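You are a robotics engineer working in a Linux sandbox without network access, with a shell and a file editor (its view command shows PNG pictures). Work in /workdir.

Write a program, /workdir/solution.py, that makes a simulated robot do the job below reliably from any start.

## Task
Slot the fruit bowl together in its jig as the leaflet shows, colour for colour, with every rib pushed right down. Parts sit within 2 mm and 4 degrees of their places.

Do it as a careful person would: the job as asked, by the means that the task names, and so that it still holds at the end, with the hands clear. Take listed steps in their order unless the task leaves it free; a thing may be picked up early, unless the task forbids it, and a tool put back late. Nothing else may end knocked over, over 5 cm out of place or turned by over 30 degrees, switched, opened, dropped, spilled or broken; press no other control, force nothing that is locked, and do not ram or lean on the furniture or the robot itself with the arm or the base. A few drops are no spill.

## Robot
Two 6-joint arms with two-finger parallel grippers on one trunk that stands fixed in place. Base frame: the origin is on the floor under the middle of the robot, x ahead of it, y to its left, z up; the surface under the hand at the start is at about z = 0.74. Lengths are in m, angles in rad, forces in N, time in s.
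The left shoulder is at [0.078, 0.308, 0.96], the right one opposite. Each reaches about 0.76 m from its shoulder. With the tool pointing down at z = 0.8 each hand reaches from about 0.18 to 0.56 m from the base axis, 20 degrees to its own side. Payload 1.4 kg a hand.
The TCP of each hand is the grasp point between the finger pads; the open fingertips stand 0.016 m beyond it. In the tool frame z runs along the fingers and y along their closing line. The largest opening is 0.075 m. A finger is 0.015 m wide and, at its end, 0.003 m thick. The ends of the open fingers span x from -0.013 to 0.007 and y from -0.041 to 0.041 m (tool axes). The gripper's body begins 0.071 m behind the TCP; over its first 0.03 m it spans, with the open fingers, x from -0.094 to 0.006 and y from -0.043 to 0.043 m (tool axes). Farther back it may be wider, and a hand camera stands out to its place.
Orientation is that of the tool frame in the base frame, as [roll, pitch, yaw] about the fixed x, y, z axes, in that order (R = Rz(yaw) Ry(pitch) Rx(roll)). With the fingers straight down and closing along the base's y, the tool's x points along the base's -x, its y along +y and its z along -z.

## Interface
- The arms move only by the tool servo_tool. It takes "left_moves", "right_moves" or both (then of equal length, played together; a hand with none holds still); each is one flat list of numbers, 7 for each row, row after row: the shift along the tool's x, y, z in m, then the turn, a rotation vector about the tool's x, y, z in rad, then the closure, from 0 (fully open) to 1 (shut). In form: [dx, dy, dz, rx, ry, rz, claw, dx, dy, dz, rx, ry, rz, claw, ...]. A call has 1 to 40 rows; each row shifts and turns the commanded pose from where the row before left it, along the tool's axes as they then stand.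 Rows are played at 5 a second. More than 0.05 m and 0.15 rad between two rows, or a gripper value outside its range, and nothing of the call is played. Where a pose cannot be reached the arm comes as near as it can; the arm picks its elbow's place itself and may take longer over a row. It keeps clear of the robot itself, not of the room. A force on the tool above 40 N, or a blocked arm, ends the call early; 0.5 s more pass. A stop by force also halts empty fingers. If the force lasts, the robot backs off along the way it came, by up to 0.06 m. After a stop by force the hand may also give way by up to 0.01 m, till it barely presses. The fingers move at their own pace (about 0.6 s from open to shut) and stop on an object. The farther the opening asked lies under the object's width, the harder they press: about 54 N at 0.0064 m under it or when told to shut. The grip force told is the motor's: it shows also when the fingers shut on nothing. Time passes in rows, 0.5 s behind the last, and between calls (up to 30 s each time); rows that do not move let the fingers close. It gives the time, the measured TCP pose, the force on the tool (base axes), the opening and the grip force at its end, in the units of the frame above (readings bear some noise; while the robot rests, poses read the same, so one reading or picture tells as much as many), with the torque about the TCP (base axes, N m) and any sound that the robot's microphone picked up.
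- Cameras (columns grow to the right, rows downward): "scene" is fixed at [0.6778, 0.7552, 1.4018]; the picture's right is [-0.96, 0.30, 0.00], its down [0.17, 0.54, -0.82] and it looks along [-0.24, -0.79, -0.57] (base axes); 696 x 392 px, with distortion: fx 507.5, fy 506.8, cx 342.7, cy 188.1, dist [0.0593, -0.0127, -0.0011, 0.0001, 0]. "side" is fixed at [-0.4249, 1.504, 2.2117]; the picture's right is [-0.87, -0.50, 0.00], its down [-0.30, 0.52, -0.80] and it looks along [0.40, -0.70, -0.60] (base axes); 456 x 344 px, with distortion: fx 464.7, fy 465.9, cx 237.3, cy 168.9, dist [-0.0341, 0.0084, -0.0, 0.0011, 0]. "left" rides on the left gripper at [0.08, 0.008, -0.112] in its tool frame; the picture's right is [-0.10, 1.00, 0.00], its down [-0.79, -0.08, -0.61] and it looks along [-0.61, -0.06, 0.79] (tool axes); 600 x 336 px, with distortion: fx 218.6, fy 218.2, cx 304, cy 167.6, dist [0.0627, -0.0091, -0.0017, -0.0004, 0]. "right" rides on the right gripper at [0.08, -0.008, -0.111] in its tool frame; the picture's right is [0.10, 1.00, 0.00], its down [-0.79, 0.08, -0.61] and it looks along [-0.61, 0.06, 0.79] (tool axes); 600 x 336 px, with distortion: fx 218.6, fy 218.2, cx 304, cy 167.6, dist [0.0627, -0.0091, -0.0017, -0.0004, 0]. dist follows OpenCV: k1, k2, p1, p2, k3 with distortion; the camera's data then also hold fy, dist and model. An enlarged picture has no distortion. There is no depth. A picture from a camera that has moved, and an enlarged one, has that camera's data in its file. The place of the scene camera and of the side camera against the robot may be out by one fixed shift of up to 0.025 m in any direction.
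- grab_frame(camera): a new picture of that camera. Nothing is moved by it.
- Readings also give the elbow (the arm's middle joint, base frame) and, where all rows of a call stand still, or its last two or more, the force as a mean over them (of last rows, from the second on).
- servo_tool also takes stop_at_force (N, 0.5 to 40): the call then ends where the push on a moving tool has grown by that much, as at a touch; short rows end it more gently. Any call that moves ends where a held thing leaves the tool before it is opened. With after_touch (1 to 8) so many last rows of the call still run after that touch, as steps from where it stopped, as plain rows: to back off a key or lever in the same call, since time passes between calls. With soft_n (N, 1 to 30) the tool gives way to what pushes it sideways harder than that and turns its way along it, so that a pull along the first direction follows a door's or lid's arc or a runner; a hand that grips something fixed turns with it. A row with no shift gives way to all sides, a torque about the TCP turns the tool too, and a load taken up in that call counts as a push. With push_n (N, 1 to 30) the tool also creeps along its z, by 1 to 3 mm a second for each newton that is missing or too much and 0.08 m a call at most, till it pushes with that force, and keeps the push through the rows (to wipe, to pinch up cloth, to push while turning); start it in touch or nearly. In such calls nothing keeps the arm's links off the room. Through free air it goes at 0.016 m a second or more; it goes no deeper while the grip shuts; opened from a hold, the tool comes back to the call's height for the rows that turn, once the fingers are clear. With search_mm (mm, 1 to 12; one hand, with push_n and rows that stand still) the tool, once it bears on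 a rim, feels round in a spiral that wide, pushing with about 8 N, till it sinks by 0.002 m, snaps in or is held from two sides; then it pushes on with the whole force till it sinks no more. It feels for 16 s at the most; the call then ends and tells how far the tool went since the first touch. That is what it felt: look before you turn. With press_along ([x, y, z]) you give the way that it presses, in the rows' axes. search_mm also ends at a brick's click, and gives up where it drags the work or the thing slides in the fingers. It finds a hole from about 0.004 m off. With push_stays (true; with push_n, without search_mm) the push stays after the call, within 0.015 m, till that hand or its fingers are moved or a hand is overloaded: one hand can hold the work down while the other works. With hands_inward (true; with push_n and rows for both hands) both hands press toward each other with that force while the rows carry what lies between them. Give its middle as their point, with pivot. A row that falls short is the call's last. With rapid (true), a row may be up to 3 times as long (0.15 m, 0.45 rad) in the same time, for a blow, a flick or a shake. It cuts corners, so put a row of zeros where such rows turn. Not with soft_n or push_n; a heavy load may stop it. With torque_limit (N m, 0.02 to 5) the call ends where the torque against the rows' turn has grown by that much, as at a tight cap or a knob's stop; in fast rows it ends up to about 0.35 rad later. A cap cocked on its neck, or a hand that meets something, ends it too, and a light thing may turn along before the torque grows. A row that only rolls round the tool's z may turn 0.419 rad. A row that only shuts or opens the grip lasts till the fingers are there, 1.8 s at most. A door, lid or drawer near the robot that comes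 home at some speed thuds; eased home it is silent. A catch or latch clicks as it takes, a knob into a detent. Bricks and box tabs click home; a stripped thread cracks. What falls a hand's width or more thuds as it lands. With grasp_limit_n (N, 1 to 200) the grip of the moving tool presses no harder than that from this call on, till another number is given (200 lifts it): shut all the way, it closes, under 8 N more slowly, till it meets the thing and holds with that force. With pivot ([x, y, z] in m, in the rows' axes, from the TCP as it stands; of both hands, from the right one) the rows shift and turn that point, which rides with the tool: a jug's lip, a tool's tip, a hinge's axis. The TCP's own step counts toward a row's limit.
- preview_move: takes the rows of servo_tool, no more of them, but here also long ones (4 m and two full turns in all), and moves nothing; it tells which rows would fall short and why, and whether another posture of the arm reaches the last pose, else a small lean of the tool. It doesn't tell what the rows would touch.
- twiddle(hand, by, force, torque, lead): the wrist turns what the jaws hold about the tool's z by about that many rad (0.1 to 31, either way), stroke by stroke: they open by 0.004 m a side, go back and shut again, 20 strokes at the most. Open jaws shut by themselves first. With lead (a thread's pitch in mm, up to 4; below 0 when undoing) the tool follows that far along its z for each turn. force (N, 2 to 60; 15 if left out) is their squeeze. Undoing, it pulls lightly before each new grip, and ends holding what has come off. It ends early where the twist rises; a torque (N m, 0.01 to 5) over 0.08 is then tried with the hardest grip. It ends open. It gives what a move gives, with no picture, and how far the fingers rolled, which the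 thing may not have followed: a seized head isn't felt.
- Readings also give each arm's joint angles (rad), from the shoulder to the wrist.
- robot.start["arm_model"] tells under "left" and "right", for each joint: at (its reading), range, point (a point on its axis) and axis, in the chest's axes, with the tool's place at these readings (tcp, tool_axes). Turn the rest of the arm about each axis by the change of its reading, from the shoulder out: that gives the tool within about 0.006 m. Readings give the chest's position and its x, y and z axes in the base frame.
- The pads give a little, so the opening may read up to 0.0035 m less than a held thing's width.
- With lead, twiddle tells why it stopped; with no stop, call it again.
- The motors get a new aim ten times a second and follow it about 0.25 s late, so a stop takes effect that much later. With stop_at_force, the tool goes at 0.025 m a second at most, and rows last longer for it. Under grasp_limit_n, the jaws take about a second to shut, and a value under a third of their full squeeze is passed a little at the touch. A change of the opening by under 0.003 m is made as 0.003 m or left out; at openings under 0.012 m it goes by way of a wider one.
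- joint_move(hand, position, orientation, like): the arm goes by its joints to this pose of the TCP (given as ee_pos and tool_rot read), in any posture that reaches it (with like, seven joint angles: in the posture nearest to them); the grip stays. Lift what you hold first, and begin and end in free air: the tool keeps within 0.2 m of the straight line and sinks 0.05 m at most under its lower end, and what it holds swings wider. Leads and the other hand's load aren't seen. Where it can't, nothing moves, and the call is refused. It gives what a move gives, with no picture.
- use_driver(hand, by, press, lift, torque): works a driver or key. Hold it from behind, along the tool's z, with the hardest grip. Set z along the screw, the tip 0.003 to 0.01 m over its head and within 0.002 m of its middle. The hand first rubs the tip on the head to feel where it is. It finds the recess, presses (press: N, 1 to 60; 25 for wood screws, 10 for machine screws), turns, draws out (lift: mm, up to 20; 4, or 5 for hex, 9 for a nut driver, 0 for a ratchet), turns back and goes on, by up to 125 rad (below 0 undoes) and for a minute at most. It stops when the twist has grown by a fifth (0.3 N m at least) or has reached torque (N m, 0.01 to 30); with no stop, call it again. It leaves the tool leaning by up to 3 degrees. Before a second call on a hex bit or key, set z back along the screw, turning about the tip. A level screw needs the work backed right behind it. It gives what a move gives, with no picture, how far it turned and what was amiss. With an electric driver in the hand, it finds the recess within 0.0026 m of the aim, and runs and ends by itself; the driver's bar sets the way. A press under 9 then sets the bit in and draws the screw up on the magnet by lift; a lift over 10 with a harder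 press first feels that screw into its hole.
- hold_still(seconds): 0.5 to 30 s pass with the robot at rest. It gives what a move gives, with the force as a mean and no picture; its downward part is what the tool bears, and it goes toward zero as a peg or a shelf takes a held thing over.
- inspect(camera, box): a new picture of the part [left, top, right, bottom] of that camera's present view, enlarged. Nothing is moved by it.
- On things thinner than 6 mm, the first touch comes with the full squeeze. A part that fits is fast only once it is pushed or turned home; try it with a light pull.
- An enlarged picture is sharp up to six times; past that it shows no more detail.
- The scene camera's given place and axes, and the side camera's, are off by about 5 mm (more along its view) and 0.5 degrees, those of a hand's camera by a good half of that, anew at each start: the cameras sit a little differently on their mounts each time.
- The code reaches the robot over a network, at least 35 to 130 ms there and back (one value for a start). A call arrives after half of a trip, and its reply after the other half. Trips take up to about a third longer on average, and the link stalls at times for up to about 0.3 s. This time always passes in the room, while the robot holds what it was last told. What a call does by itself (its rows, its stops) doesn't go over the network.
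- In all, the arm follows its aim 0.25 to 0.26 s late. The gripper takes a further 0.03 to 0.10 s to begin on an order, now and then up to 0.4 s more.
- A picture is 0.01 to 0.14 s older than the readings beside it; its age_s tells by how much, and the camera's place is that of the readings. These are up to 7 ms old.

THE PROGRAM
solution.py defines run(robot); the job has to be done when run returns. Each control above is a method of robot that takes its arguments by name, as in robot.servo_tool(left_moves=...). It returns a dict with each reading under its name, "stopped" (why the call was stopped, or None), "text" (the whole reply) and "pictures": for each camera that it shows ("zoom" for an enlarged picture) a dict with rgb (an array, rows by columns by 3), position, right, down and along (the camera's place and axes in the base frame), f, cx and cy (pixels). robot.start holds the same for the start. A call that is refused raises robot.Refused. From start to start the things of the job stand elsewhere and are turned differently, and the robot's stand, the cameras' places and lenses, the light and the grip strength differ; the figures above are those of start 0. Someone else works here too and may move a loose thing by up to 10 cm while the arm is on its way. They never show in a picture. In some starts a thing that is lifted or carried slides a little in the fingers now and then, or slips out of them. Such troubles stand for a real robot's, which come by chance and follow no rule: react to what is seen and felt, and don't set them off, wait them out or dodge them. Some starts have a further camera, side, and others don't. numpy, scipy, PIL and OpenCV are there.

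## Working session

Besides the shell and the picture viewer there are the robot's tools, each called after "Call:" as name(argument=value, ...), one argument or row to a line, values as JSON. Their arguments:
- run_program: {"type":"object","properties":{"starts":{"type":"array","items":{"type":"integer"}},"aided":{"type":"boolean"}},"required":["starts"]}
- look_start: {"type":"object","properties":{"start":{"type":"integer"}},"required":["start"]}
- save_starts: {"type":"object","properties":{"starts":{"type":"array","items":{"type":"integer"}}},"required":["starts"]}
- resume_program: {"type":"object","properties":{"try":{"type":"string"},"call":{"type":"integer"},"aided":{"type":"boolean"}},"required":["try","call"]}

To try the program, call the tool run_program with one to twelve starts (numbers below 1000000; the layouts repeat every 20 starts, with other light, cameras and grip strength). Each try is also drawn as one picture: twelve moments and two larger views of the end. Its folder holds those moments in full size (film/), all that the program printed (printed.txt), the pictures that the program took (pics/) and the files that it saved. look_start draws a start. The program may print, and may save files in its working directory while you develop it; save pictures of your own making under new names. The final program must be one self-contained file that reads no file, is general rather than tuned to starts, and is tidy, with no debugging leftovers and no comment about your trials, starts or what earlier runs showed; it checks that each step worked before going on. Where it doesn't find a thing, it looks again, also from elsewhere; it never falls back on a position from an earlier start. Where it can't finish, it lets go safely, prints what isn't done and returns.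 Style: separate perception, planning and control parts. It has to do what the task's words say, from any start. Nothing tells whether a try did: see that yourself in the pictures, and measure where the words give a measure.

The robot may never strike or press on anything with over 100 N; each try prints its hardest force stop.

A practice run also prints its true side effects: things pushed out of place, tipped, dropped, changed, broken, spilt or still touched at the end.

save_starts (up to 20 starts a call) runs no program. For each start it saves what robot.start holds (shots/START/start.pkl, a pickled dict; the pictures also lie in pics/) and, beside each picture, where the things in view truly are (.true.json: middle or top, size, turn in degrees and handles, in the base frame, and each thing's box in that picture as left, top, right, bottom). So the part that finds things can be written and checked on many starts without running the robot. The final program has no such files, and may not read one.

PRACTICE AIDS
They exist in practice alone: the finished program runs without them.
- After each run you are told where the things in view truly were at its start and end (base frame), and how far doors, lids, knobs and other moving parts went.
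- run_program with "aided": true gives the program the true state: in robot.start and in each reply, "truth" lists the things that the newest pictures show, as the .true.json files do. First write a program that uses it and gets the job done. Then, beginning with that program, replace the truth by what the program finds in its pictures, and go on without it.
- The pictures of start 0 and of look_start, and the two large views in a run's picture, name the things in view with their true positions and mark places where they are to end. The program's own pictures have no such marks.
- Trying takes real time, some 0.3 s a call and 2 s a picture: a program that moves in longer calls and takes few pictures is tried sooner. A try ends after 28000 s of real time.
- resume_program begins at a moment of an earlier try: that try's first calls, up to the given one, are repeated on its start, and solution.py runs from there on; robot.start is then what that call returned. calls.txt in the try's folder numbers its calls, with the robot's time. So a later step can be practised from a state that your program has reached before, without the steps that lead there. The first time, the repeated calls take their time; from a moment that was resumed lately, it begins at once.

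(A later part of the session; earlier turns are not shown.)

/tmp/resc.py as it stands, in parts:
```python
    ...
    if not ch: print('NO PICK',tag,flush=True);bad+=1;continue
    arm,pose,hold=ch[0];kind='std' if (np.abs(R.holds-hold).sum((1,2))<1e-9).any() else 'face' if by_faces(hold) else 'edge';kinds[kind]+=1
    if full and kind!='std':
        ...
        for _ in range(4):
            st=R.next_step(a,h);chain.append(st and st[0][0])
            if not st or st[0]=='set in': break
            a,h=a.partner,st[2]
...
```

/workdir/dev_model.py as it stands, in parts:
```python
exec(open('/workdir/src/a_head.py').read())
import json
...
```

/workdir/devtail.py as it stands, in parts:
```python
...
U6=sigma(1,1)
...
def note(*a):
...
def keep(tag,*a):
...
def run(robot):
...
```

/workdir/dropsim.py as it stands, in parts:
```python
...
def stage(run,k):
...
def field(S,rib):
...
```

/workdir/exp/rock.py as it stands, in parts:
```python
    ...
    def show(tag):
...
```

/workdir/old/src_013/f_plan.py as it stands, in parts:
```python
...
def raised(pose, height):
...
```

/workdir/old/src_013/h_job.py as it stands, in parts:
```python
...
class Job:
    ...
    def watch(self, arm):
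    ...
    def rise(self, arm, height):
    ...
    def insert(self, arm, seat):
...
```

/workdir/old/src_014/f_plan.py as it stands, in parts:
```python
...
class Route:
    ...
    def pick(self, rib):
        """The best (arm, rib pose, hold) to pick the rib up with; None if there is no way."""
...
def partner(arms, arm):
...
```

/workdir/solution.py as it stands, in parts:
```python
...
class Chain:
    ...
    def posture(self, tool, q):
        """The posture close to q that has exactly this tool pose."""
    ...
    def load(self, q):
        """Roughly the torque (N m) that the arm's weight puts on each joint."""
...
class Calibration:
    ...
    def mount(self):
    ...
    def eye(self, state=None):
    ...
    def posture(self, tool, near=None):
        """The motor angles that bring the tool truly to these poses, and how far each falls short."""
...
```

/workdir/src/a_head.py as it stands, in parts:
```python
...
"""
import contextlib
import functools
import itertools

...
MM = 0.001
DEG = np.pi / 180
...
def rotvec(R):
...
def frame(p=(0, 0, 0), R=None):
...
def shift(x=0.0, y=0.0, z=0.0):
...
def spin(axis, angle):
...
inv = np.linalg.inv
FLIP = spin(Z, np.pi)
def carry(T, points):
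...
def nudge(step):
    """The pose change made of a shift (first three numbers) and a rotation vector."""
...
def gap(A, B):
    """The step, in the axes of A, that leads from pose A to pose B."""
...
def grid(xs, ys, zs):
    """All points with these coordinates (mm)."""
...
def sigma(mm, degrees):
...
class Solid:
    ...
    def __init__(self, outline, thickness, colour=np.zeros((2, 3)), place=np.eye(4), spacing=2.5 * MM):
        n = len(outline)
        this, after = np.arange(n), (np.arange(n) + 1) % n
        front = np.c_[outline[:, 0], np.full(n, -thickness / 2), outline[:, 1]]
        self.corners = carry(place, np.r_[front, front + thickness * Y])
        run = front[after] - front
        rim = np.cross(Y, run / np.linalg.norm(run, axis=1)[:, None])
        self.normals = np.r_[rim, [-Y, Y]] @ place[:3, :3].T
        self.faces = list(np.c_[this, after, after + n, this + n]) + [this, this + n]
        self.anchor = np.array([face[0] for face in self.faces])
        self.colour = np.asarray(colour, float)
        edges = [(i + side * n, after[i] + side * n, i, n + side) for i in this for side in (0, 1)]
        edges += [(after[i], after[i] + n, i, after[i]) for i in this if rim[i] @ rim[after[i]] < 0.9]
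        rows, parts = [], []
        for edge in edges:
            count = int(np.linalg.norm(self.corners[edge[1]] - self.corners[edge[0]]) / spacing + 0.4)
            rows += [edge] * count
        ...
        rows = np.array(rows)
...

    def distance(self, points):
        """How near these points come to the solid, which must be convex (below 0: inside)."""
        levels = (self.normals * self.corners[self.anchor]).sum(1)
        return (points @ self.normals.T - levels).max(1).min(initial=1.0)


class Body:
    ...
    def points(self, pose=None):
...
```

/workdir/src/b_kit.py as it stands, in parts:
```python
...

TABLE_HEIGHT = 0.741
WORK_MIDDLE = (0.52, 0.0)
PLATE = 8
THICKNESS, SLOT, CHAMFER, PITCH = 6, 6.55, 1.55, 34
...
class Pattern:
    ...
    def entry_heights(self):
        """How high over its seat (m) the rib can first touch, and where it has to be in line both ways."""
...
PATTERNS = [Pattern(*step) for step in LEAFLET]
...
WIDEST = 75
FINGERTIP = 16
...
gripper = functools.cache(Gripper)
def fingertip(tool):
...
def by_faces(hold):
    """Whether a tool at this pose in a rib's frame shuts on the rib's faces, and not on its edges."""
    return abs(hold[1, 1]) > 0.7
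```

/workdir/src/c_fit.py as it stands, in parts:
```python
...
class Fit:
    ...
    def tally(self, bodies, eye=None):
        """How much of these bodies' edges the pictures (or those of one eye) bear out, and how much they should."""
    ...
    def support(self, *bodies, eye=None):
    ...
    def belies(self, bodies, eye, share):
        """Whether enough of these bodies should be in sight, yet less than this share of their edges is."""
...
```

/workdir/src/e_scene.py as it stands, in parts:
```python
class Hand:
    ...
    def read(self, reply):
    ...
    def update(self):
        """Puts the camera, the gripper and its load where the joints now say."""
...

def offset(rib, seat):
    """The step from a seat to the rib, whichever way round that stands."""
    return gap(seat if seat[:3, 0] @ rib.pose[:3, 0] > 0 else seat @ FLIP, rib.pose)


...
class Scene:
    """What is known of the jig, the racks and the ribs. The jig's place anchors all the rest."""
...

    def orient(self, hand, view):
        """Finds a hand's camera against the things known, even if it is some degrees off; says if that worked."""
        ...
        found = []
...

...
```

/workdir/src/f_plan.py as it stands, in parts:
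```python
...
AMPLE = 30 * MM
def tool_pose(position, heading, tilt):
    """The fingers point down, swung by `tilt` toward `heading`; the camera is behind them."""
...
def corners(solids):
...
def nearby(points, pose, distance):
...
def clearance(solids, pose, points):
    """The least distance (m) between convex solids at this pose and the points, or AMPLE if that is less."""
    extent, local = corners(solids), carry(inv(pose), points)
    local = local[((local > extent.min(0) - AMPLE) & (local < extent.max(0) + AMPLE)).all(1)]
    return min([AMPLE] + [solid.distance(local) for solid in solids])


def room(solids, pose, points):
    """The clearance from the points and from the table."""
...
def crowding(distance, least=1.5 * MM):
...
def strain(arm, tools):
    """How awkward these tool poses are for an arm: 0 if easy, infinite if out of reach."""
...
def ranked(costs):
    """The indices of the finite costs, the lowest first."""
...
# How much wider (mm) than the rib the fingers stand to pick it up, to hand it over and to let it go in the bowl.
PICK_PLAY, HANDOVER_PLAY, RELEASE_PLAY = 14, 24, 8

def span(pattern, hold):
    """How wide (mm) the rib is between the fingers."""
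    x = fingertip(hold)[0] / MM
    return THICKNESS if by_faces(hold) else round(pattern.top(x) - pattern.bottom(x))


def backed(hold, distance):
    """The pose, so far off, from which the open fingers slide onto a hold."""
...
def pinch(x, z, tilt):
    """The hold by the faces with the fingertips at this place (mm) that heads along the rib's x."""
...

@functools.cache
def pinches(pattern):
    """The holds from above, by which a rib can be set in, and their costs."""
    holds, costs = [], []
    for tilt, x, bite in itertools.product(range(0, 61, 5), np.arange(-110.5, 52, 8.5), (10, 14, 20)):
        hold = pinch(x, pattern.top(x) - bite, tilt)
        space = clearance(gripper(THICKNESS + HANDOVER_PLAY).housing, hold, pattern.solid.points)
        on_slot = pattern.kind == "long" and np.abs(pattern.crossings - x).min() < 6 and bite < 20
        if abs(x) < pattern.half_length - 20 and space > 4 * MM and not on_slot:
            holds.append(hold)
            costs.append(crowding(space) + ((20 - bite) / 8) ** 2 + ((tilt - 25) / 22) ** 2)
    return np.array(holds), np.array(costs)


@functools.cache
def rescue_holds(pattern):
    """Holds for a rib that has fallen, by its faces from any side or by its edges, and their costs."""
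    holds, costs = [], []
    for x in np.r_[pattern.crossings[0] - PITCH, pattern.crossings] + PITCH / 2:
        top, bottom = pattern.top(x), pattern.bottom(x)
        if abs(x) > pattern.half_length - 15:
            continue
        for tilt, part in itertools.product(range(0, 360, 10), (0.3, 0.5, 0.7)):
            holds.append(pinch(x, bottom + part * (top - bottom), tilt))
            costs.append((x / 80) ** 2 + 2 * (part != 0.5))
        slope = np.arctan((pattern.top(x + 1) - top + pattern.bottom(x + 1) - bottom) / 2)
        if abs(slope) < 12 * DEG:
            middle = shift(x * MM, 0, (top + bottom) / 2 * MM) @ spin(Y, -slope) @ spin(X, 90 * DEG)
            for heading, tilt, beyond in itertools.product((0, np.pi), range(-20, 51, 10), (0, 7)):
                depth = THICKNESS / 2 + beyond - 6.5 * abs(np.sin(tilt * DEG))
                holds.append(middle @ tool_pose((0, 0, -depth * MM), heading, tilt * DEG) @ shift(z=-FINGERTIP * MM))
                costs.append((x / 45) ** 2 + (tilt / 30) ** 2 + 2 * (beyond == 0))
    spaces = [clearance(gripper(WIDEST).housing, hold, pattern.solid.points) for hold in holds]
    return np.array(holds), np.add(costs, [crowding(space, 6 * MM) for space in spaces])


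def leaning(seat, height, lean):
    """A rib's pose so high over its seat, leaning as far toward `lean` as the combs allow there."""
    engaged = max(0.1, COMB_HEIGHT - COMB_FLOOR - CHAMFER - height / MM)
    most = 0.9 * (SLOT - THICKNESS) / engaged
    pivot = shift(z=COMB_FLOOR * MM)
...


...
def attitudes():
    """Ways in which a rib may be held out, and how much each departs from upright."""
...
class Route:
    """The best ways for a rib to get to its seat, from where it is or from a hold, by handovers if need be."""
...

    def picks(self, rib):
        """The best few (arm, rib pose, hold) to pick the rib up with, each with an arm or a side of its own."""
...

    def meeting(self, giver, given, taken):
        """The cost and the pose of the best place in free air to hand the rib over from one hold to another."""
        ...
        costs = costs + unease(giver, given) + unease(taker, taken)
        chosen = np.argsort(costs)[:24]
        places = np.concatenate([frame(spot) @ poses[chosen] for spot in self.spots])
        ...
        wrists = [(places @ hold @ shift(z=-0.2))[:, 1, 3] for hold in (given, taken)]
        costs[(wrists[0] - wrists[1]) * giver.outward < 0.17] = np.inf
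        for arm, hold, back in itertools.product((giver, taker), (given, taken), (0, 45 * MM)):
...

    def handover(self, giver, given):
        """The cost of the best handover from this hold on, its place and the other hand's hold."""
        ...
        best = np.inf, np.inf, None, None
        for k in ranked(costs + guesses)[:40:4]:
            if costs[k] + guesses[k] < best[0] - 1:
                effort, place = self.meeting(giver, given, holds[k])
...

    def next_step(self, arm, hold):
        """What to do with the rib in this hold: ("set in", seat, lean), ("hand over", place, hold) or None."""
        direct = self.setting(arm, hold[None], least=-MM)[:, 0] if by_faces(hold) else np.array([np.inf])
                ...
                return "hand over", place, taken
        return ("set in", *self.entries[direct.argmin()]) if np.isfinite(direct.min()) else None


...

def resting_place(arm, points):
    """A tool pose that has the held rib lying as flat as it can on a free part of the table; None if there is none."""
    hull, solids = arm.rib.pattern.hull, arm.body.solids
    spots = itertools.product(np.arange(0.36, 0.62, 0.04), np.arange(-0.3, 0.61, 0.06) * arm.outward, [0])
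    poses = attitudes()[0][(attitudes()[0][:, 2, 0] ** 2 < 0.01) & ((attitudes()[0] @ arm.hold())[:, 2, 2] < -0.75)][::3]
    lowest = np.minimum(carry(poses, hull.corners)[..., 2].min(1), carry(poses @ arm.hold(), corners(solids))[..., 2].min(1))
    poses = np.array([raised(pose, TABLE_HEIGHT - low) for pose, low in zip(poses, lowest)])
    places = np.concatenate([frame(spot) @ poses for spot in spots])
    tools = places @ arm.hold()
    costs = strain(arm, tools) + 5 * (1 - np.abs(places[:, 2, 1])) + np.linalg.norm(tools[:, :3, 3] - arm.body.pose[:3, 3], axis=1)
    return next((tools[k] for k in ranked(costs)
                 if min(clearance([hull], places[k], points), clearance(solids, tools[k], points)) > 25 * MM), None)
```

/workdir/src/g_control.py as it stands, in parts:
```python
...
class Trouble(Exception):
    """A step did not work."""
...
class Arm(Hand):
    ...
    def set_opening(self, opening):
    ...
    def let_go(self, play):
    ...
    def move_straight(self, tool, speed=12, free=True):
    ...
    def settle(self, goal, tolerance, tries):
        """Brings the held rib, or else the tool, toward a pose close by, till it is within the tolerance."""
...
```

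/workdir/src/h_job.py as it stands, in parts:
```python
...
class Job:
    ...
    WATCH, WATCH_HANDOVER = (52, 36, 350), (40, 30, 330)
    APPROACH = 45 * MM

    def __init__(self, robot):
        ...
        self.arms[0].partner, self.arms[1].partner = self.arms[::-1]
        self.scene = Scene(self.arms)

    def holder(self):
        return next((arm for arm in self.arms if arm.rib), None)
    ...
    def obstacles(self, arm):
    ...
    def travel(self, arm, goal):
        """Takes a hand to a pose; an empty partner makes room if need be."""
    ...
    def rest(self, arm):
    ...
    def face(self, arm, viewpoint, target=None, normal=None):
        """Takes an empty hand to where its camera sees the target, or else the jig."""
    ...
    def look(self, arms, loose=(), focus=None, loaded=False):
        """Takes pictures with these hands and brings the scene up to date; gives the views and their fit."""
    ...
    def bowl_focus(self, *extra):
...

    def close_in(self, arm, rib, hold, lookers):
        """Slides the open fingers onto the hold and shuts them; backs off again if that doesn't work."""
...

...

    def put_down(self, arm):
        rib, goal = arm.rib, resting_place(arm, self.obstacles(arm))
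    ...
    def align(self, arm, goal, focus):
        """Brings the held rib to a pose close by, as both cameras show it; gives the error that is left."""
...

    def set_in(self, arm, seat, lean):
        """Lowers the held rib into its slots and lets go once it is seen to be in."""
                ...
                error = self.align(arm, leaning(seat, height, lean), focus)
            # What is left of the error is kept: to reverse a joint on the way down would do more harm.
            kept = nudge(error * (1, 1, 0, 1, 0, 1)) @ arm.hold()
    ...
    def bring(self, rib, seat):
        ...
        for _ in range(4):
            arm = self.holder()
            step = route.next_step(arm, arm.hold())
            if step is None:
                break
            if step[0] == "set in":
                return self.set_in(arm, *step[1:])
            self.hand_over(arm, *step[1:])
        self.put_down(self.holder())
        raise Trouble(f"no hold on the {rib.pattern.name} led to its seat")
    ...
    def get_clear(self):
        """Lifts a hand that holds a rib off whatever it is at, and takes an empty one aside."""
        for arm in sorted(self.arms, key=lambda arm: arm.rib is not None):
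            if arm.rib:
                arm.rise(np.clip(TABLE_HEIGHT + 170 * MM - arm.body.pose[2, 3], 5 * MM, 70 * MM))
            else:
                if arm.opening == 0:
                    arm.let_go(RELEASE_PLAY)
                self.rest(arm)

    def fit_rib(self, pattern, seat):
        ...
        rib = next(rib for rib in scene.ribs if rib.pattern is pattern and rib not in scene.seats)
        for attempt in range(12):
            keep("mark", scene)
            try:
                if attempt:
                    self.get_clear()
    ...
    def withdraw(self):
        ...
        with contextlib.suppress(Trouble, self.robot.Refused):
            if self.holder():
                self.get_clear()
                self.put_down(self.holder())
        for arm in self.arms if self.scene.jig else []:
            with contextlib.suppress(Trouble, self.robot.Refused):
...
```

```bash
cd /workdir && python3 - <<'EOF'
p='src/f_plan.py';s=open(p).read()
old=s[s.index("@functools.cache\ndef rescue_holds"):s.index("def leaning(")]
new='''@functools.cache
def rescue_holds(pattern):
    """Holds for a rib that has fallen, by its faces from any side or by its edges, and their costs."""
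    holds, costs = [], []
    for x in np.arange(-136, 137, 17):
        top, bottom = pattern.top(x), pattern.bottom(x)
        if abs(x) > pattern.half_length - 8 or np.abs(pattern.crossings - x).min() < 6:
            continue
        for tilt, z in itertools.product(range(0, 360, 15), (top - 9, (top + bottom) / 2, bottom + 9)):
            hold = pinch(x, z, tilt)
            covered = clearance(gripper(0).fingers[:2], hold @ shift(z=-2 * MM), pattern.face) < 0
            if covered:
                holds.append(hold)
                costs.append((x / 80) ** 2 + 2 * (z != (top + bottom) / 2))
        slopes = np.arctan([pattern.top(x + 1) - top, pattern.bottom(x + 1) - bottom])
        if np.ptp(slopes) < 24 * DEG:
            middle = shift(x * MM, 0, (top + bottom) / 2 * MM) @ spin(Y, -slopes.mean()) @ spin(X, 90 * DEG)
            for heading, tilt, beyond in itertools.product((0, np.pi), range(-20, 51, 10), (0, 7)):
                depth = THICKNESS / 2 + beyond - 6.5 * abs(np.sin(tilt * DEG))
                holds.append(middle @ tool_pose((0, 0, -depth * MM), heading, tilt * DEG) @ shift(z=-FINGERTIP * MM))
                costs.append((x / 45) ** 2 + (tilt / 30) ** 2 + 2 * (beyond == 0))
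    spaces = [clearance(gripper(WIDEST).housing, hold, pattern.solid.points) for hold in holds]
    return np.array(holds), np.add(costs, [crowding(space, 6 * MM) for space in spaces])


@dataclasses.dataclass
class Grasp:
    """How a hand takes a rib. The fingers right a leaning rib as they shut, turning it by `righting`."""

    hold: np.ndarray
    opening: int
    righting: np.ndarray = dataclasses.field(default_factory=lambda: np.eye(4))

    def tool(self, pose, back=0.0):
        return pose @ self.righting @ backed(self.hold, back)


def righted(holds, angle):
    """For each hold, the rib's turn about its length between the fingers."""
    pivots = np.tile(np.eye(4), (len(holds), 1, 1))
    pivots[:, :3, 3] = (holds @ shift(z=(FINGERTIP - 7) * MM))[:, :3, 3]
    return pivots @ spin(X, angle) @ inv(pivots)


'''
s=s.replace(old,new)
s=s.replace('''    x = fingertip(hold)[0] / MM
    return THICKNESS if by_faces(hold) else round(pattern.top(x) - pattern.bottom(x))''','''    x = fingertip(hold)[0] / MM
    return THICKNESS if by_faces(hold) else round((pattern.top(x) - pattern.bottom(x)) * abs(hold[2, 1]))''')
old=s[s.index("    def picks(self, rib):"):s.index("    def meeting(")]
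new='''    def pick(self, arm, pose, holds, costs, angles):
        """The cost and the best grasp on the rib at this pose among these holds, with it righted by one of the angles."""
        near, own = nearby(self.points, pose, 0.33), self.pattern.solid.points
        rightings = np.concatenate([righted(holds, angle * DEG) for angle in angles])
        costs = np.add.outer((np.array(angles) / 15) ** 2, costs).ravel()
        angles, holds = np.repeat(angles, len(holds)), np.tile(holds, (len(angles), 1, 1))
        tools = pose @ rightings @ holds
        upright = np.abs(tools[:, 2, 1]) < np.abs((pose @ holds)[:, 2, 1])
        costs[(tools[:, 2, 2] > -0.15) | (angles != 0) & ~(upright & by_faces(holds))] = np.inf
        usable = ranked(costs)
        if len(usable):
            costs[usable] += strain(arm, tools[usable])
        best = np.inf, None
        for k, (play, extra) in itertools.product(ranked(costs), ((PICK_PLAY, 0), (TIGHT_PLAY, 8))):
            if costs[k] + extra >= best[0]:
                continue
            grasp = Grasp(holds[k], span(self.pattern, holds[k]) + play + round(16 * abs(np.tan(angles[k] * DEG))), rightings[k])
            solids, space = gripper(grasp.opening).solids, AMPLE
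            for back in np.array([2, 20, 45]) * MM:
                if space > -MM:
                    space = min(space, room(solids, grasp.tool(pose, back), near))
                    if angles[k]:
                        space = min(space, clearance(solids, grasp.tool(np.eye(4), back), own) + 2 * MM)
            cost = costs[k] + extra + crowding(space, -MM) * (1 if space > 1.5 * MM else 4)
            if cost < best[0] and np.isfinite(strain(arm, grasp.tool(pose, 45 * MM))):
                best = cost, grasp
        return best

    def picks(self, rib):
        """The best few (arm, rib pose, grasp) to pick the rib up with, each with an arm or a side of its own."""
        odd_holds, odd_costs = rescue_holds(self.pattern)
        found = []
        for fallen in (False, True):
            if not found or min(entry[0] for entry in found) > self.RESCUE:
                for arm, pose in itertools.product(self.arms, (rib.pose, rib.pose @ FLIP)):
                    onward = np.minimum(self.onward[arm], (self.passing + self.onward[arm.partner]).min(1))
                    holds, costs, angles = self.holds, self.costs + np.minimum(onward, self.RESCUE), [0]
                    if fallen:
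                        holds, costs = np.r_[holds, odd_holds], np.r_[costs, odd_costs + self.RESCUE]
                        angles = [0, -15, 15, -30, 30, -45, 45]
                    cost, grasp = self.pick(arm, pose, holds, costs, angles)
                    found += [(cost, (arm, pose, grasp))] if grasp else []
        note("pick costs", np.array(sorted(entry[0] for entry in found)))
        return [choice for _, choice in sorted(found, key=lambda entry: entry[0])]

'''
s=s.replace(old,new)
s=s.replace("PICK_PLAY, HANDOVER_PLAY, RELEASE_PLAY = 14, 24, 8","PICK_PLAY, TIGHT_PLAY, HANDOVER_PLAY, RELEASE_PLAY = 14, 6, 24, 8")
s=s.replace('''            hold = pinch(x, z, tilt)
            covered = clearance(gripper(0).fingers[:2], hold @ shift(z=-2 * MM), pattern.face) < 0
            if covered:
                holds.append(hold)
                costs.append((x / 80) ** 2 + 2 * (z != (top + bottom) / 2))
''','''            hold = pinch(x, z, tilt)
            along, _, up = hold[:3, 3] / MM + hold[:3, 2] * (FINGERTIP - 8)
            if abs(along) < pattern.half_length and pattern.bottom(along) < up < pattern.top(along):
                holds.append(hold)
                costs.append((x / 80) ** 2 + 2 * (z != (top + bottom) / 2))
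''')
open(p,'w').write(s)
p='src/b_kit.py';s=open(p).read()
s=s.replace("return abs(hold[1, 1]) > 0.7","return np.abs(hold[..., 1, 1]) > 0.7")
open(p,'w').write(s)
p='src/a_head.py';s=open(p).read()
s=s.replace("import contextlib\n","import contextlib\nimport dataclasses\n")
open(p,'w').write(s)
p='/tmp/resc.py';s=open(p).read()
s=s.replace("arm,pose,hold=ch[0];","arm,pose,g=ch[0];hold=g.hold;").replace(";kinds[kind]+=1",";kk=kind+('R' if g.righting[1,1]<.999 else '');kinds[kk]=kinds.get(kk,0)+1")
open(p,'w').write(s)
EOF
export OMP_NUM_THREADS=1; timeout 560 python3 /tmp/resc.py 0 > /tmp/r0.txt 2>&1 & timeout 560 python3 /tmp/resc.py 1 > /tmp/r1.txt 2>&1; wait; cat /tmp/r0.txt /tmp/r1.txt
```

```text
(no output)
```

```bash
cd /workdir && cat > /tmp/prof.py <<'EOF'
import sys;sys.path.insert(0,'/workdir')
from dropsim import *
import cProfile,pstats
D=pickle.load(open('/workdir/drops0.pkl','rb'))
S,rib,seat=stage('015_start103',0);R=Route(S.hands,rib.pattern,seat,S.jig,S.obstacles(rib))
print(len(R.holds),len(rescue_holds(rib.pattern)[0]),len(R.points))
dv.note=print
def f():
  for n in (0,1,3):
    t=time.time();rib.pose=S.jig.pose@D[n][2];ch=R.picks(rib);a,p,g=ch[0];print(a.side,fingertip(g.hold)/MM,g.hold[:3,2],g.opening,np.degrees(rotvec(g.righting[:3,:3])),time.time()-t)
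cProfile.run('f()','/tmp/pr');pstats.Stats('/tmp/pr').sort_stats('cumtime').print_stats(9)
EOF
OMP_NUM_THREADS=1 timeout 500 python3 /tmp/prof.py | grep -v '^$' | cut -c1-150
```

```text
487 816 28301
pick costs [23.3   42.489]
left [-110.5      0.      45.051] [ 0.259  0.    -0.966] 36 [45.  0.  0.] 16.236747980117798
pick costs [60.163]
left [17.  0.  9.] [-0.259  0.     0.966] 36 [-45.   0.   0.] 3.4533395767211914
pick costs [22.284 27.312 29.194 29.674]
left [-51.      6.75   17.366] [ 0.498  0.866 -0.047] 49 [0. 0. 0.] 8.093649864196777
Fri Dec 25 10:56:27 2026    /tmp/pr
         2419866 function calls (2419832 primitive calls) in 27.785 seconds
   Ordered by: cumulative time
   List reduced from 203 to 9 due to restriction <9>
   ncalls  tottime  percall  cumtime  percall filename:lineno(function)
        1    0.000    0.000   27.785   27.785 {built-in method builtins.exec}
        1    0.001    0.001   27.785   27.785 <string>:1(<module>)
        1    0.000    0.000   27.785   27.785 /tmp/prof.py:8(f)
        3    0.011    0.004   27.783    9.261 /workdir/src/f_plan.py:319(picks)
       24    0.276    0.012   27.767    1.157 /workdir/src/f_plan.py:291(pick)
    10005    1.532    0.000   22.800    0.002 /workdir/src/f_plan.py:21(clearance)
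     6109    0.027    0.000   20.325    0.003 /workdir/src/f_plan.py:28(room)
   140070    3.854    0.000   18.258    0.000 /workdir/src/a_head.py:116(distance)
   462376   15.829    0.000   15.829    0.000 {method 'reduce' of 'numpy.ufunc' objects}
```

```bash
cd /workdir && python3 - <<'EOF'
p='src/a_head.py';s=open(p).read()
s=s.replace('''        levels = (self.normals * self.corners[self.anchor]).sum(1)
        return (points @ self.normals.T - levels).max(1).min(initial=1.0)
''','''        return (self.normals @ points.T - self.levels).max(0).min(initial=1.0)
''')
s=s.replace('''        self.colour = np.asarray(colour, float)
''','''        self.levels = (self.normals * self.corners[self.anchor]).sum(1, keepdims=True)
        self.colour = np.asarray(colour, float)
''')
open(p,'w').write(s)
p='src/f_plan.py';s=open(p).read()
s=s.replace('''    extent, local = corners(solids), carry(inv(pose), points)
    local = local[((local > extent.min(0) - AMPLE) & (local < extent.max(0) + AMPLE)).all(1)]
''','''    extent, local = corners(solids).T, pose[:3, :3].T @ points.T - (pose[:3, 3] @ pose[:3, :3])[:, None]
    close = (local > extent.min(1, keepdims=True) - AMPLE) & (local < extent.max(1, keepdims=True) + AMPLE)
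    local = local[:, close.all(0)].T
''')
open(p,'w').write(s)
EOF
OMP_NUM_THREADS=1 timeout 500 python3 /tmp/prof.py | grep -v '^$' | cut -c1-150 | grep -E "left|seconds"
export OMP_NUM_THREADS=1; python3 /tmp/resc.py 0 015_start103 full > /tmp/r0.txt 2>&1 & python3 /tmp/resc.py 1 015_start103 full > /tmp/r1.txt 2>&1; wait; cat /tmp/r0.txt /tmp/r1.txt
```

```text
left [-110.5      0.      45.051] [ 0.259  0.    -0.966] 36 [45.  0.  0.] 4.762726545333862
left [17.  0.  9.] [-0.259  0.     0.966] 36 [-45.   0.   0.] 1.0571229457855225
left [-51.      6.75   17.366] [ 0.498  0.866 -0.047] 49 [0. 0. 0.] 2.6894240379333496
         1710141 function calls (1710107 primitive calls) in 8.511 seconds
NO ROUTE 14 1 [  3. 158.  -4.] [78.  1.  5.] edge left [119.   2.  33.] [-0.1  1.  -0.1] [None]
NO ROUTE 18 1 [  4. 159.  -4.] [78.  1.  5.] edge left [119.   1.  33.] [-0.3  0.9 -0.2] [None]
NO ROUTE 50 4 [-14. 305.  20.] [ 77. -16.  -1.] face left [-85.   0.  12.] [-0.5  0.   0.9] [None]
NO ROUTE 57 4 [ -5. 325.  14.] [90. -0.  1.] face left [51.  0. 25.] [-0.7  0.   0.7] [None]
bad 0 of 72 {'std': 9, 'face': 0, 'edge': 18, 'stdR': 36, 'faceR': 9} 273
NO ROUTE 26 8 [  -3. -167.   16.] [-102.   -1.    5.] edge right [-102.    1.   31.] [ 0.3  0.9 -0.2] [None]
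NO ROUTE 33 8 [  -1. -177.   19.] [-105.   -1.   10.] edge right [-102.    1.   31.] [ 0.3  0.9 -0.2] [None]
NO ROUTE 34 8 [ -11. -155.   18.] [ 75. -14.   3.] edge right [-102.    2.   31.] [-0.1  1.   0.1] [None]
NO ROUTE 41 9 [   2. -364.   26.] [-79.  19.  -2.] face right [68.  0. 23.] [-0.9  0.   0.5] [None]
bad 0 of 72 {'std': 21, 'face': 2, 'edge': 23, 'stdR': 25, 'faceR': 1} 233
```

```bash
cd /workdir && cat > /tmp/ho.py <<'EOF'
import sys;sys.path.insert(0,'/workdir')
from dropsim import *
src=open('/workdir/src/f_plan.py').read()
variants={'base':src,'att96':src.replace("np.argsort(costs)[:24]","np.argsort(costs)[:120]"),'holds':src.replace("[:40:4]","[:400:10]"),'wrist':src.replace("giver.outward < 0.17","giver.outward < 0.12")}
for f,ns in ((0,(14,50,57)),(1,(26,34,41))):
  D=pickle.load(open(f'/workdir/drops{f}.pkl','rb'))
  for n in ns:
    k,s,E=D[n];S,rib,seat=stage('015_start103',k);rib.pose=S.jig.pose@E
    R=Route(S.hands,rib.pattern,seat,S.jig,S.obstacles(rib));arm,pose,g=R.picks(rib)[0];o=''
    for name,code in variants.items():
        G=dict(dv.__dict__);exec(code,G);R.__class__=G['Route'];t=time.time()
        c,pl,h=R.handover(arm,g.hold);o+=f' | {name} {c:.1f} {time.time()-t:.0f}s'+('' if pl is None else f' {Rotation.from_matrix(pl[:3,:3]).as_euler("xyz",degrees=True).round()} {(fingertip(h)/MM).round()[0]}')
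    arm.rib=rib;arm.grip=inv(g.hold@arm.calibration.mount());arm.opening=0;arm.width=span(rib.pattern,g.hold);arm.update();t=time.time()
    r=resting_place(arm,S.obstacles(rib));print(n,o,'| rest',None if r is None else ((r@inv(g.hold))[:3,3].round(2),(r@inv(g.hold))[2,1].round(2)),round(time.time()-t),flush=True)
EOF
OMP_NUM_THREADS=1 timeout 550 python3 /tmp/ho.py
```

```text
14  | base inf 1s | att96 inf 7s | holds 10.2 2s [-45.   0. 180.] -51.0 | wrist inf 1s | rest (array([0.36, 0.48, 0.74]), np.float64(-1.0)) 1
50  | base inf 1s | att96 3.5 4s [ -90.    0. -170.] 0.0 | holds 4.3 3s [-90.   0. 160.] -34.0 | wrist inf 1s | rest (array([0.36, 0.3 , 0.8 ]), np.float64(0.5)) 1Traceback (most recent call last):
  File "/tmp/ho.py", line 14, in <module>
    r=resting_place(arm,S.obstacles(rib));print(n,o,'| rest',None if r is None else ((r@inv(g.hold))[:3,3].round(2),(r@inv(g.hold))[2,1].round(2)),round(time.time()-t),flush=True)
  File "/workdir/src/f_plan.py", line 409, in resting_place
    places = np.concatenate([frame(spot) @ poses for spot in spots])
                             ~~~~~~~~~~~~^~~~~~~
ValueError: matmul: Input operand 1 has a mismatch in its core dimension 0, with gufunc signature (n?,k),(k,m?)->(n?,m?) (size 0 is different from 4)
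```

```bash
cd /workdir && python3 - <<'EOF'
p='src/f_plan.py';s=open(p).read()
s=s.replace('''        for k in ranked(costs + guesses)[:40:4]:
            if costs[k] + guesses[k] < best[0] - 1:''','''        for tried, k in enumerate(ranked(costs + guesses)[:400:4]):
            if best[2] is None or tried < 10 and costs[k] + guesses[k] < best[0] - 1:''')
old=s[s.index("def resting_place"):]
new='''def resting_place(arm, points):
    """A tool pose that has the held rib lying as flat as it can on a free part of the table; None if there is none."""
    hull, solids, poses = arm.rib.pattern.hull, arm.body.solids, attitudes()[0]
    poses = poses[(poses @ arm.hold())[:, 2, 2] < -0.6]
    poses = poses[np.argsort(np.ptp(carry(poses, hull.corners)[..., 2], axis=1))[:72]]
    lowest = np.minimum(carry(poses, hull.corners)[..., 2].min(1), carry(poses @ arm.hold(), corners(solids))[..., 2].min(1))
    poses[:, 2, 3] = TABLE_HEIGHT - lowest
    spots = grid(range(300, 580, 40), np.arange(-240, 541, 60) * arm.outward, 0)
    places = np.concatenate([frame(spot) @ poses for spot in spots])
    tools = places @ arm.hold()
    costs = strain(arm, tools) + 5 * np.linalg.norm(tools[:, :3, 3] - arm.body.pose[:3, 3], axis=1)
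    costs[carry(places, hull.corners)[..., 0].min(1) < TABLE_EDGE + 50 * MM] = np.inf
    return next((tools[k] for k in ranked(costs)
                 if min(clearance([hull], places[k], points), clearance(solids, tools[k], points)) > 25 * MM), None)


'''
s=s.replace(old,new)
open(p,'w').write(s)
p='src/b_kit.py';s=open(p).read()
s=s.replace("TABLE_HEIGHT = 0.741\n","TABLE_HEIGHT, TABLE_EDGE = 0.741, 0.2\n")
open(p,'w').write(s)
p='src/e_scene.py';s=open(p).read()
s=s.replace('''def offset(rib, seat):
    """The step from a seat to the rib, whichever way round that stands."""
    return gap(seat if seat[:3, 0] @ rib.pose[:3, 0] > 0 else seat @ FLIP, rib.pose)
''','''def facing(seat, rib):
    """The seat, turned the way round that the rib stands."""
    return seat if seat[:3, 0] @ rib.pose[:3, 0] > 0 else seat @ FLIP


def offset(rib, seat):
    return gap(facing(seat, rib), rib.pose)


def stands_in(rib, seat):
    """Whether the rib stands in the row of slots of this seat, however high or cocked."""
    error = np.abs(offset(rib, seat))
    return error[2] - 0.085 * error[4] < rib.pattern.entry_heights()[0] and (error < sigma((60, 5, 99), (12, 15, 3))).all()
''')
s=s.replace('''    def orient(self, hand, view):''','''    def row_of(self, rib):
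        """The seat, right or wrong, in whose slots the rib stands; None if there is none."""
        seats = [self.jig.pose @ seat for pattern in PATTERNS if pattern.kind == rib.pattern.kind for seat in pattern.seats()]
        return next((facing(seat, rib) for seat in seats if stands_in(rib, seat)), None)

    def orient(self, hand, view):''')
open(p,'w').write(s)

p='src/h_job.py';s=open(p).read()
old=s[s.index("    def close_in("):s.index("    def put_down(")]
new='''    def close_in(self, arm, rib, grasp, lookers):
        """Slides the open fingers onto their hold and shuts them; backs off again if that doesn't work."""
        try:
            for back in (24 * MM, 0):
                goal = grasp.tool(rib.pose, back)
                arm.move_straight(goal)
                arm.settle(goal, sigma((1.5, 1.2, 1.5), 1.2), 4)
                self.look(lookers)
            error = gap(grasp.tool(rib.pose), arm.body.pose)
            arm.set_opening(0)
            note("grasp", arm.side, error / U6, "width", arm.width, span(rib.pattern, grasp.hold))
            if abs(arm.width - span(rib.pattern, grasp.hold)) > (2 if by_faces(grasp.hold) else 5):
                raise Trouble(f"the {arm.side} hand missed the {rib.pattern.name}")
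        except Trouble:
            arm.set_opening(grasp.opening)
            arm.move_straight(grasp.tool(rib.pose, self.APPROACH))
            rib.lost = not self.holder()
            raise
        arm.partner.rib = None
        arm.rib, arm.grip = rib, inv(grasp.hold @ nudge(error * (1, 0, 1, 0, 1, 0)) @ arm.calibration.mount())
        arm.update()

    def pick_up(self, rib, arm, pose, grasp):
        note("PICK", rib.pattern.name, arm.side, fingertip(grasp.hold) / MM, grasp.hold[:3, 2], grasp.opening, rotvec(grasp.righting[:3, :3])[0] / DEG)
        rib.pose = pose
        self.rest(arm.partner)
        arm.set_opening(grasp.opening)
        self.travel(arm, grasp.tool(pose, self.APPROACH))
        _, fit = self.look([arm], [(rib, sigma((1, 1, 0.3), (2, 0.3, 0.7)))])
        note("presence %.2f" % fit.support(rib), np.array(fit.tally([rib])), gap(pose, rib.pose) / U6)
        if fit.belies([rib], None, 0.25):
            rib.lost = True
            raise Trouble(f"the {rib.pattern.name} is not where it was")
        self.close_in(arm, rib, grasp, [arm])
        if self.scene.row_of(rib) is None:
            arm.rise(30 * MM)

    def hand_over(self, giver, place, hold):
        rib, taker, grasp = giver.rib, giver.partner, Grasp(hold, THICKNESS + HANDOVER_PLAY)
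        note("HAND OVER", taker.side, fingertip(hold) / MM, gap(shift(*self.scene.jig.pose[:3, 3]), place) / U6)
        self.rest(taker)
        self.travel(giver, place @ giver.hold())
        self.face(taker, self.WATCH_HANDOVER, rib.middle() - Z * 40 * MM, rib.pose[:3, 1])
        self.look(self.arms)
        taker.set_opening(grasp.opening)
        self.travel(taker, grasp.tool(rib.pose, self.APPROACH))
        self.look(self.arms)
        away = inv(giver.hold()) @ backed(giver.hold(), 40 * MM)
        self.close_in(taker, rib, grasp, self.arms)
        giver.let_go(HANDOVER_PLAY)
        giver.move_straight(giver.body.pose @ away, free=False)
        self.rest(giver)

'''
s=s.replace(old,new)
old=s[s.index("    def set_in("):s.index("            # What is left of the error")]
new='''    def watch(self, arm, seat):
        """Has the other hand watch the held rib at a seat; gives the points that its pictures are to show."""
        self.face(arm.partner, np.add(self.WATCH, self.VARIANTS[self.attempt % len(self.VARIANTS)]), seat[:3, 3], seat[:3, 1])
        focus = self.bowl_focus(arm.rib.points(seat), arm.rib.points(raised(seat, arm.rib.pattern.entry_heights()[0])))
        self.look(self.arms, focus=focus, loaded=stands_in(arm.rib, seat))
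        return focus

    def draw_out(self, arm, row):
        """Lifts the held rib out of a row of slots. It is levelled first, since a cocked rib drags others along."""
        focus, error = self.watch(arm, row), gap(row, arm.rib.pose)
        note("DRAW OUT", error / U6)
        row, clear = row @ shift(x=error[0] * (abs(error[0]) > 4 * MM)), arm.rib.pattern.entry_heights()[0] + 5 * MM
        for height in np.arange(max(0, error[2]), clear, 15 * MM):
            arm.move_straight(raised(row, height) @ arm.hold(), 4, free=False)
            with contextlib.suppress(Trouble):
                self.align(arm, raised(row, height), focus)
        arm.rise(30 * MM)

    def set_in(self, arm, seat, lean):
        """Lowers the held rib into its slots and lets go once it is seen to be in."""
        rib, pattern = arm.rib, arm.rib.pattern
        first, gate = pattern.entry_heights()
        note("SET IN lean", lean / DEG, arm.calibration.posture(leaning(seat, gate, lean) @ arm.hold())[0] * 100)
        begun = stands_in(rib, seat)
        if not begun:
            self.travel(arm, leaning(seat, first + 25 * MM, lean) @ arm.hold())
        focus = self.watch(arm, seat)
        for attempt in range(begun, 4):
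            for height in (first + 4 * MM, gate + 4 * MM)[attempt % 2:]:
                arm.move_straight(leaning(seat, height, lean) @ arm.hold(), 4 if attempt else 8, free=attempt == 0)
                error = self.align(arm, leaning(seat, height, lean), focus)
'''
s=s.replace(old,new)
s=s.replace('''            step = route.next_step(arm, arm.hold())
            if step is None:
                break
            if step[0] == "set in":
                return self.set_in(arm, *step[1:])
            self.hand_over(arm, *step[1:])
''','''            action, *details = route.next_step(arm, arm.hold())
            row = self.scene.row_of(rib)
            if row is not None and not (action == "set in" and np.allclose(row, details[0])):
                self.draw_out(arm, row)
            if action == "set in":
                return self.set_in(arm, *details)
            if action is None:
                break
            self.hand_over(arm, *details)
''')
s=s.replace('''        """Lifts a hand that holds a rib off whatever it is at, and takes an empty one aside."""
        for arm in sorted(self.arms, key=lambda arm: arm.rib is not None):
            if arm.rib:
                arm.rise(np.clip(TABLE_HEIGHT + 170 * MM - arm.body.pose[2, 3], 5 * MM, 70 * MM))
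            else:
                if arm.opening == 0:
                    arm.let_go(RELEASE_PLAY)
                self.rest(arm)
''','''        """Takes empty hands aside."""
        for arm in self.arms:
            if not arm.rib:
                if arm.opening == 0:
                    arm.let_go(RELEASE_PLAY)
                self.rest(arm)
''')
s=s.replace('''        for attempt in range(12):
            keep("mark", scene)
            try:
                if attempt:''','''        for self.attempt in range(12):
            keep("mark", scene)
            try:
                if self.attempt:''')
s=s.replace('''    APPROACH = 45 * MM
''','''    VARIANTS = ((0, 0, 0), (-15, 6, 20), (15, 0, 40))
    APPROACH = 45 * MM
''')
s=s.replace('''        self.scene = Scene(self.arms)
''','''        self.scene = Scene(self.arms)
        self.attempt = self.misses = 0
''')
s=s.replace('''            if self.holder():
                self.get_clear()
                self.put_down(self.holder())
''','''            arm = self.holder()
            if arm and self.scene.row_of(arm.rib) is not None:
                arm.let_go(RELEASE_PLAY)
            elif arm:
                self.put_down(arm)
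''')
open(p,'w').write(s)
p='src/f_plan.py';s=open(p).read()
s=s.replace('''("hand over", place, hold) or None."""''','''("hand over", place, hold) or (None,)."""''').replace("if np.isfinite(direct.min()) else None\n","if np.isfinite(direct.min()) else (None,)\n")
open(p,'w').write(s)
EOF
sed -i 's/chain.append(st and st\[0\]\[0\])/chain.append(st[0] and st[0][0])/; s/if not st or st/if not st[0] or st/' /tmp/resc.py
python3 build.py exp/drop.py
```

```text
(no output)
```

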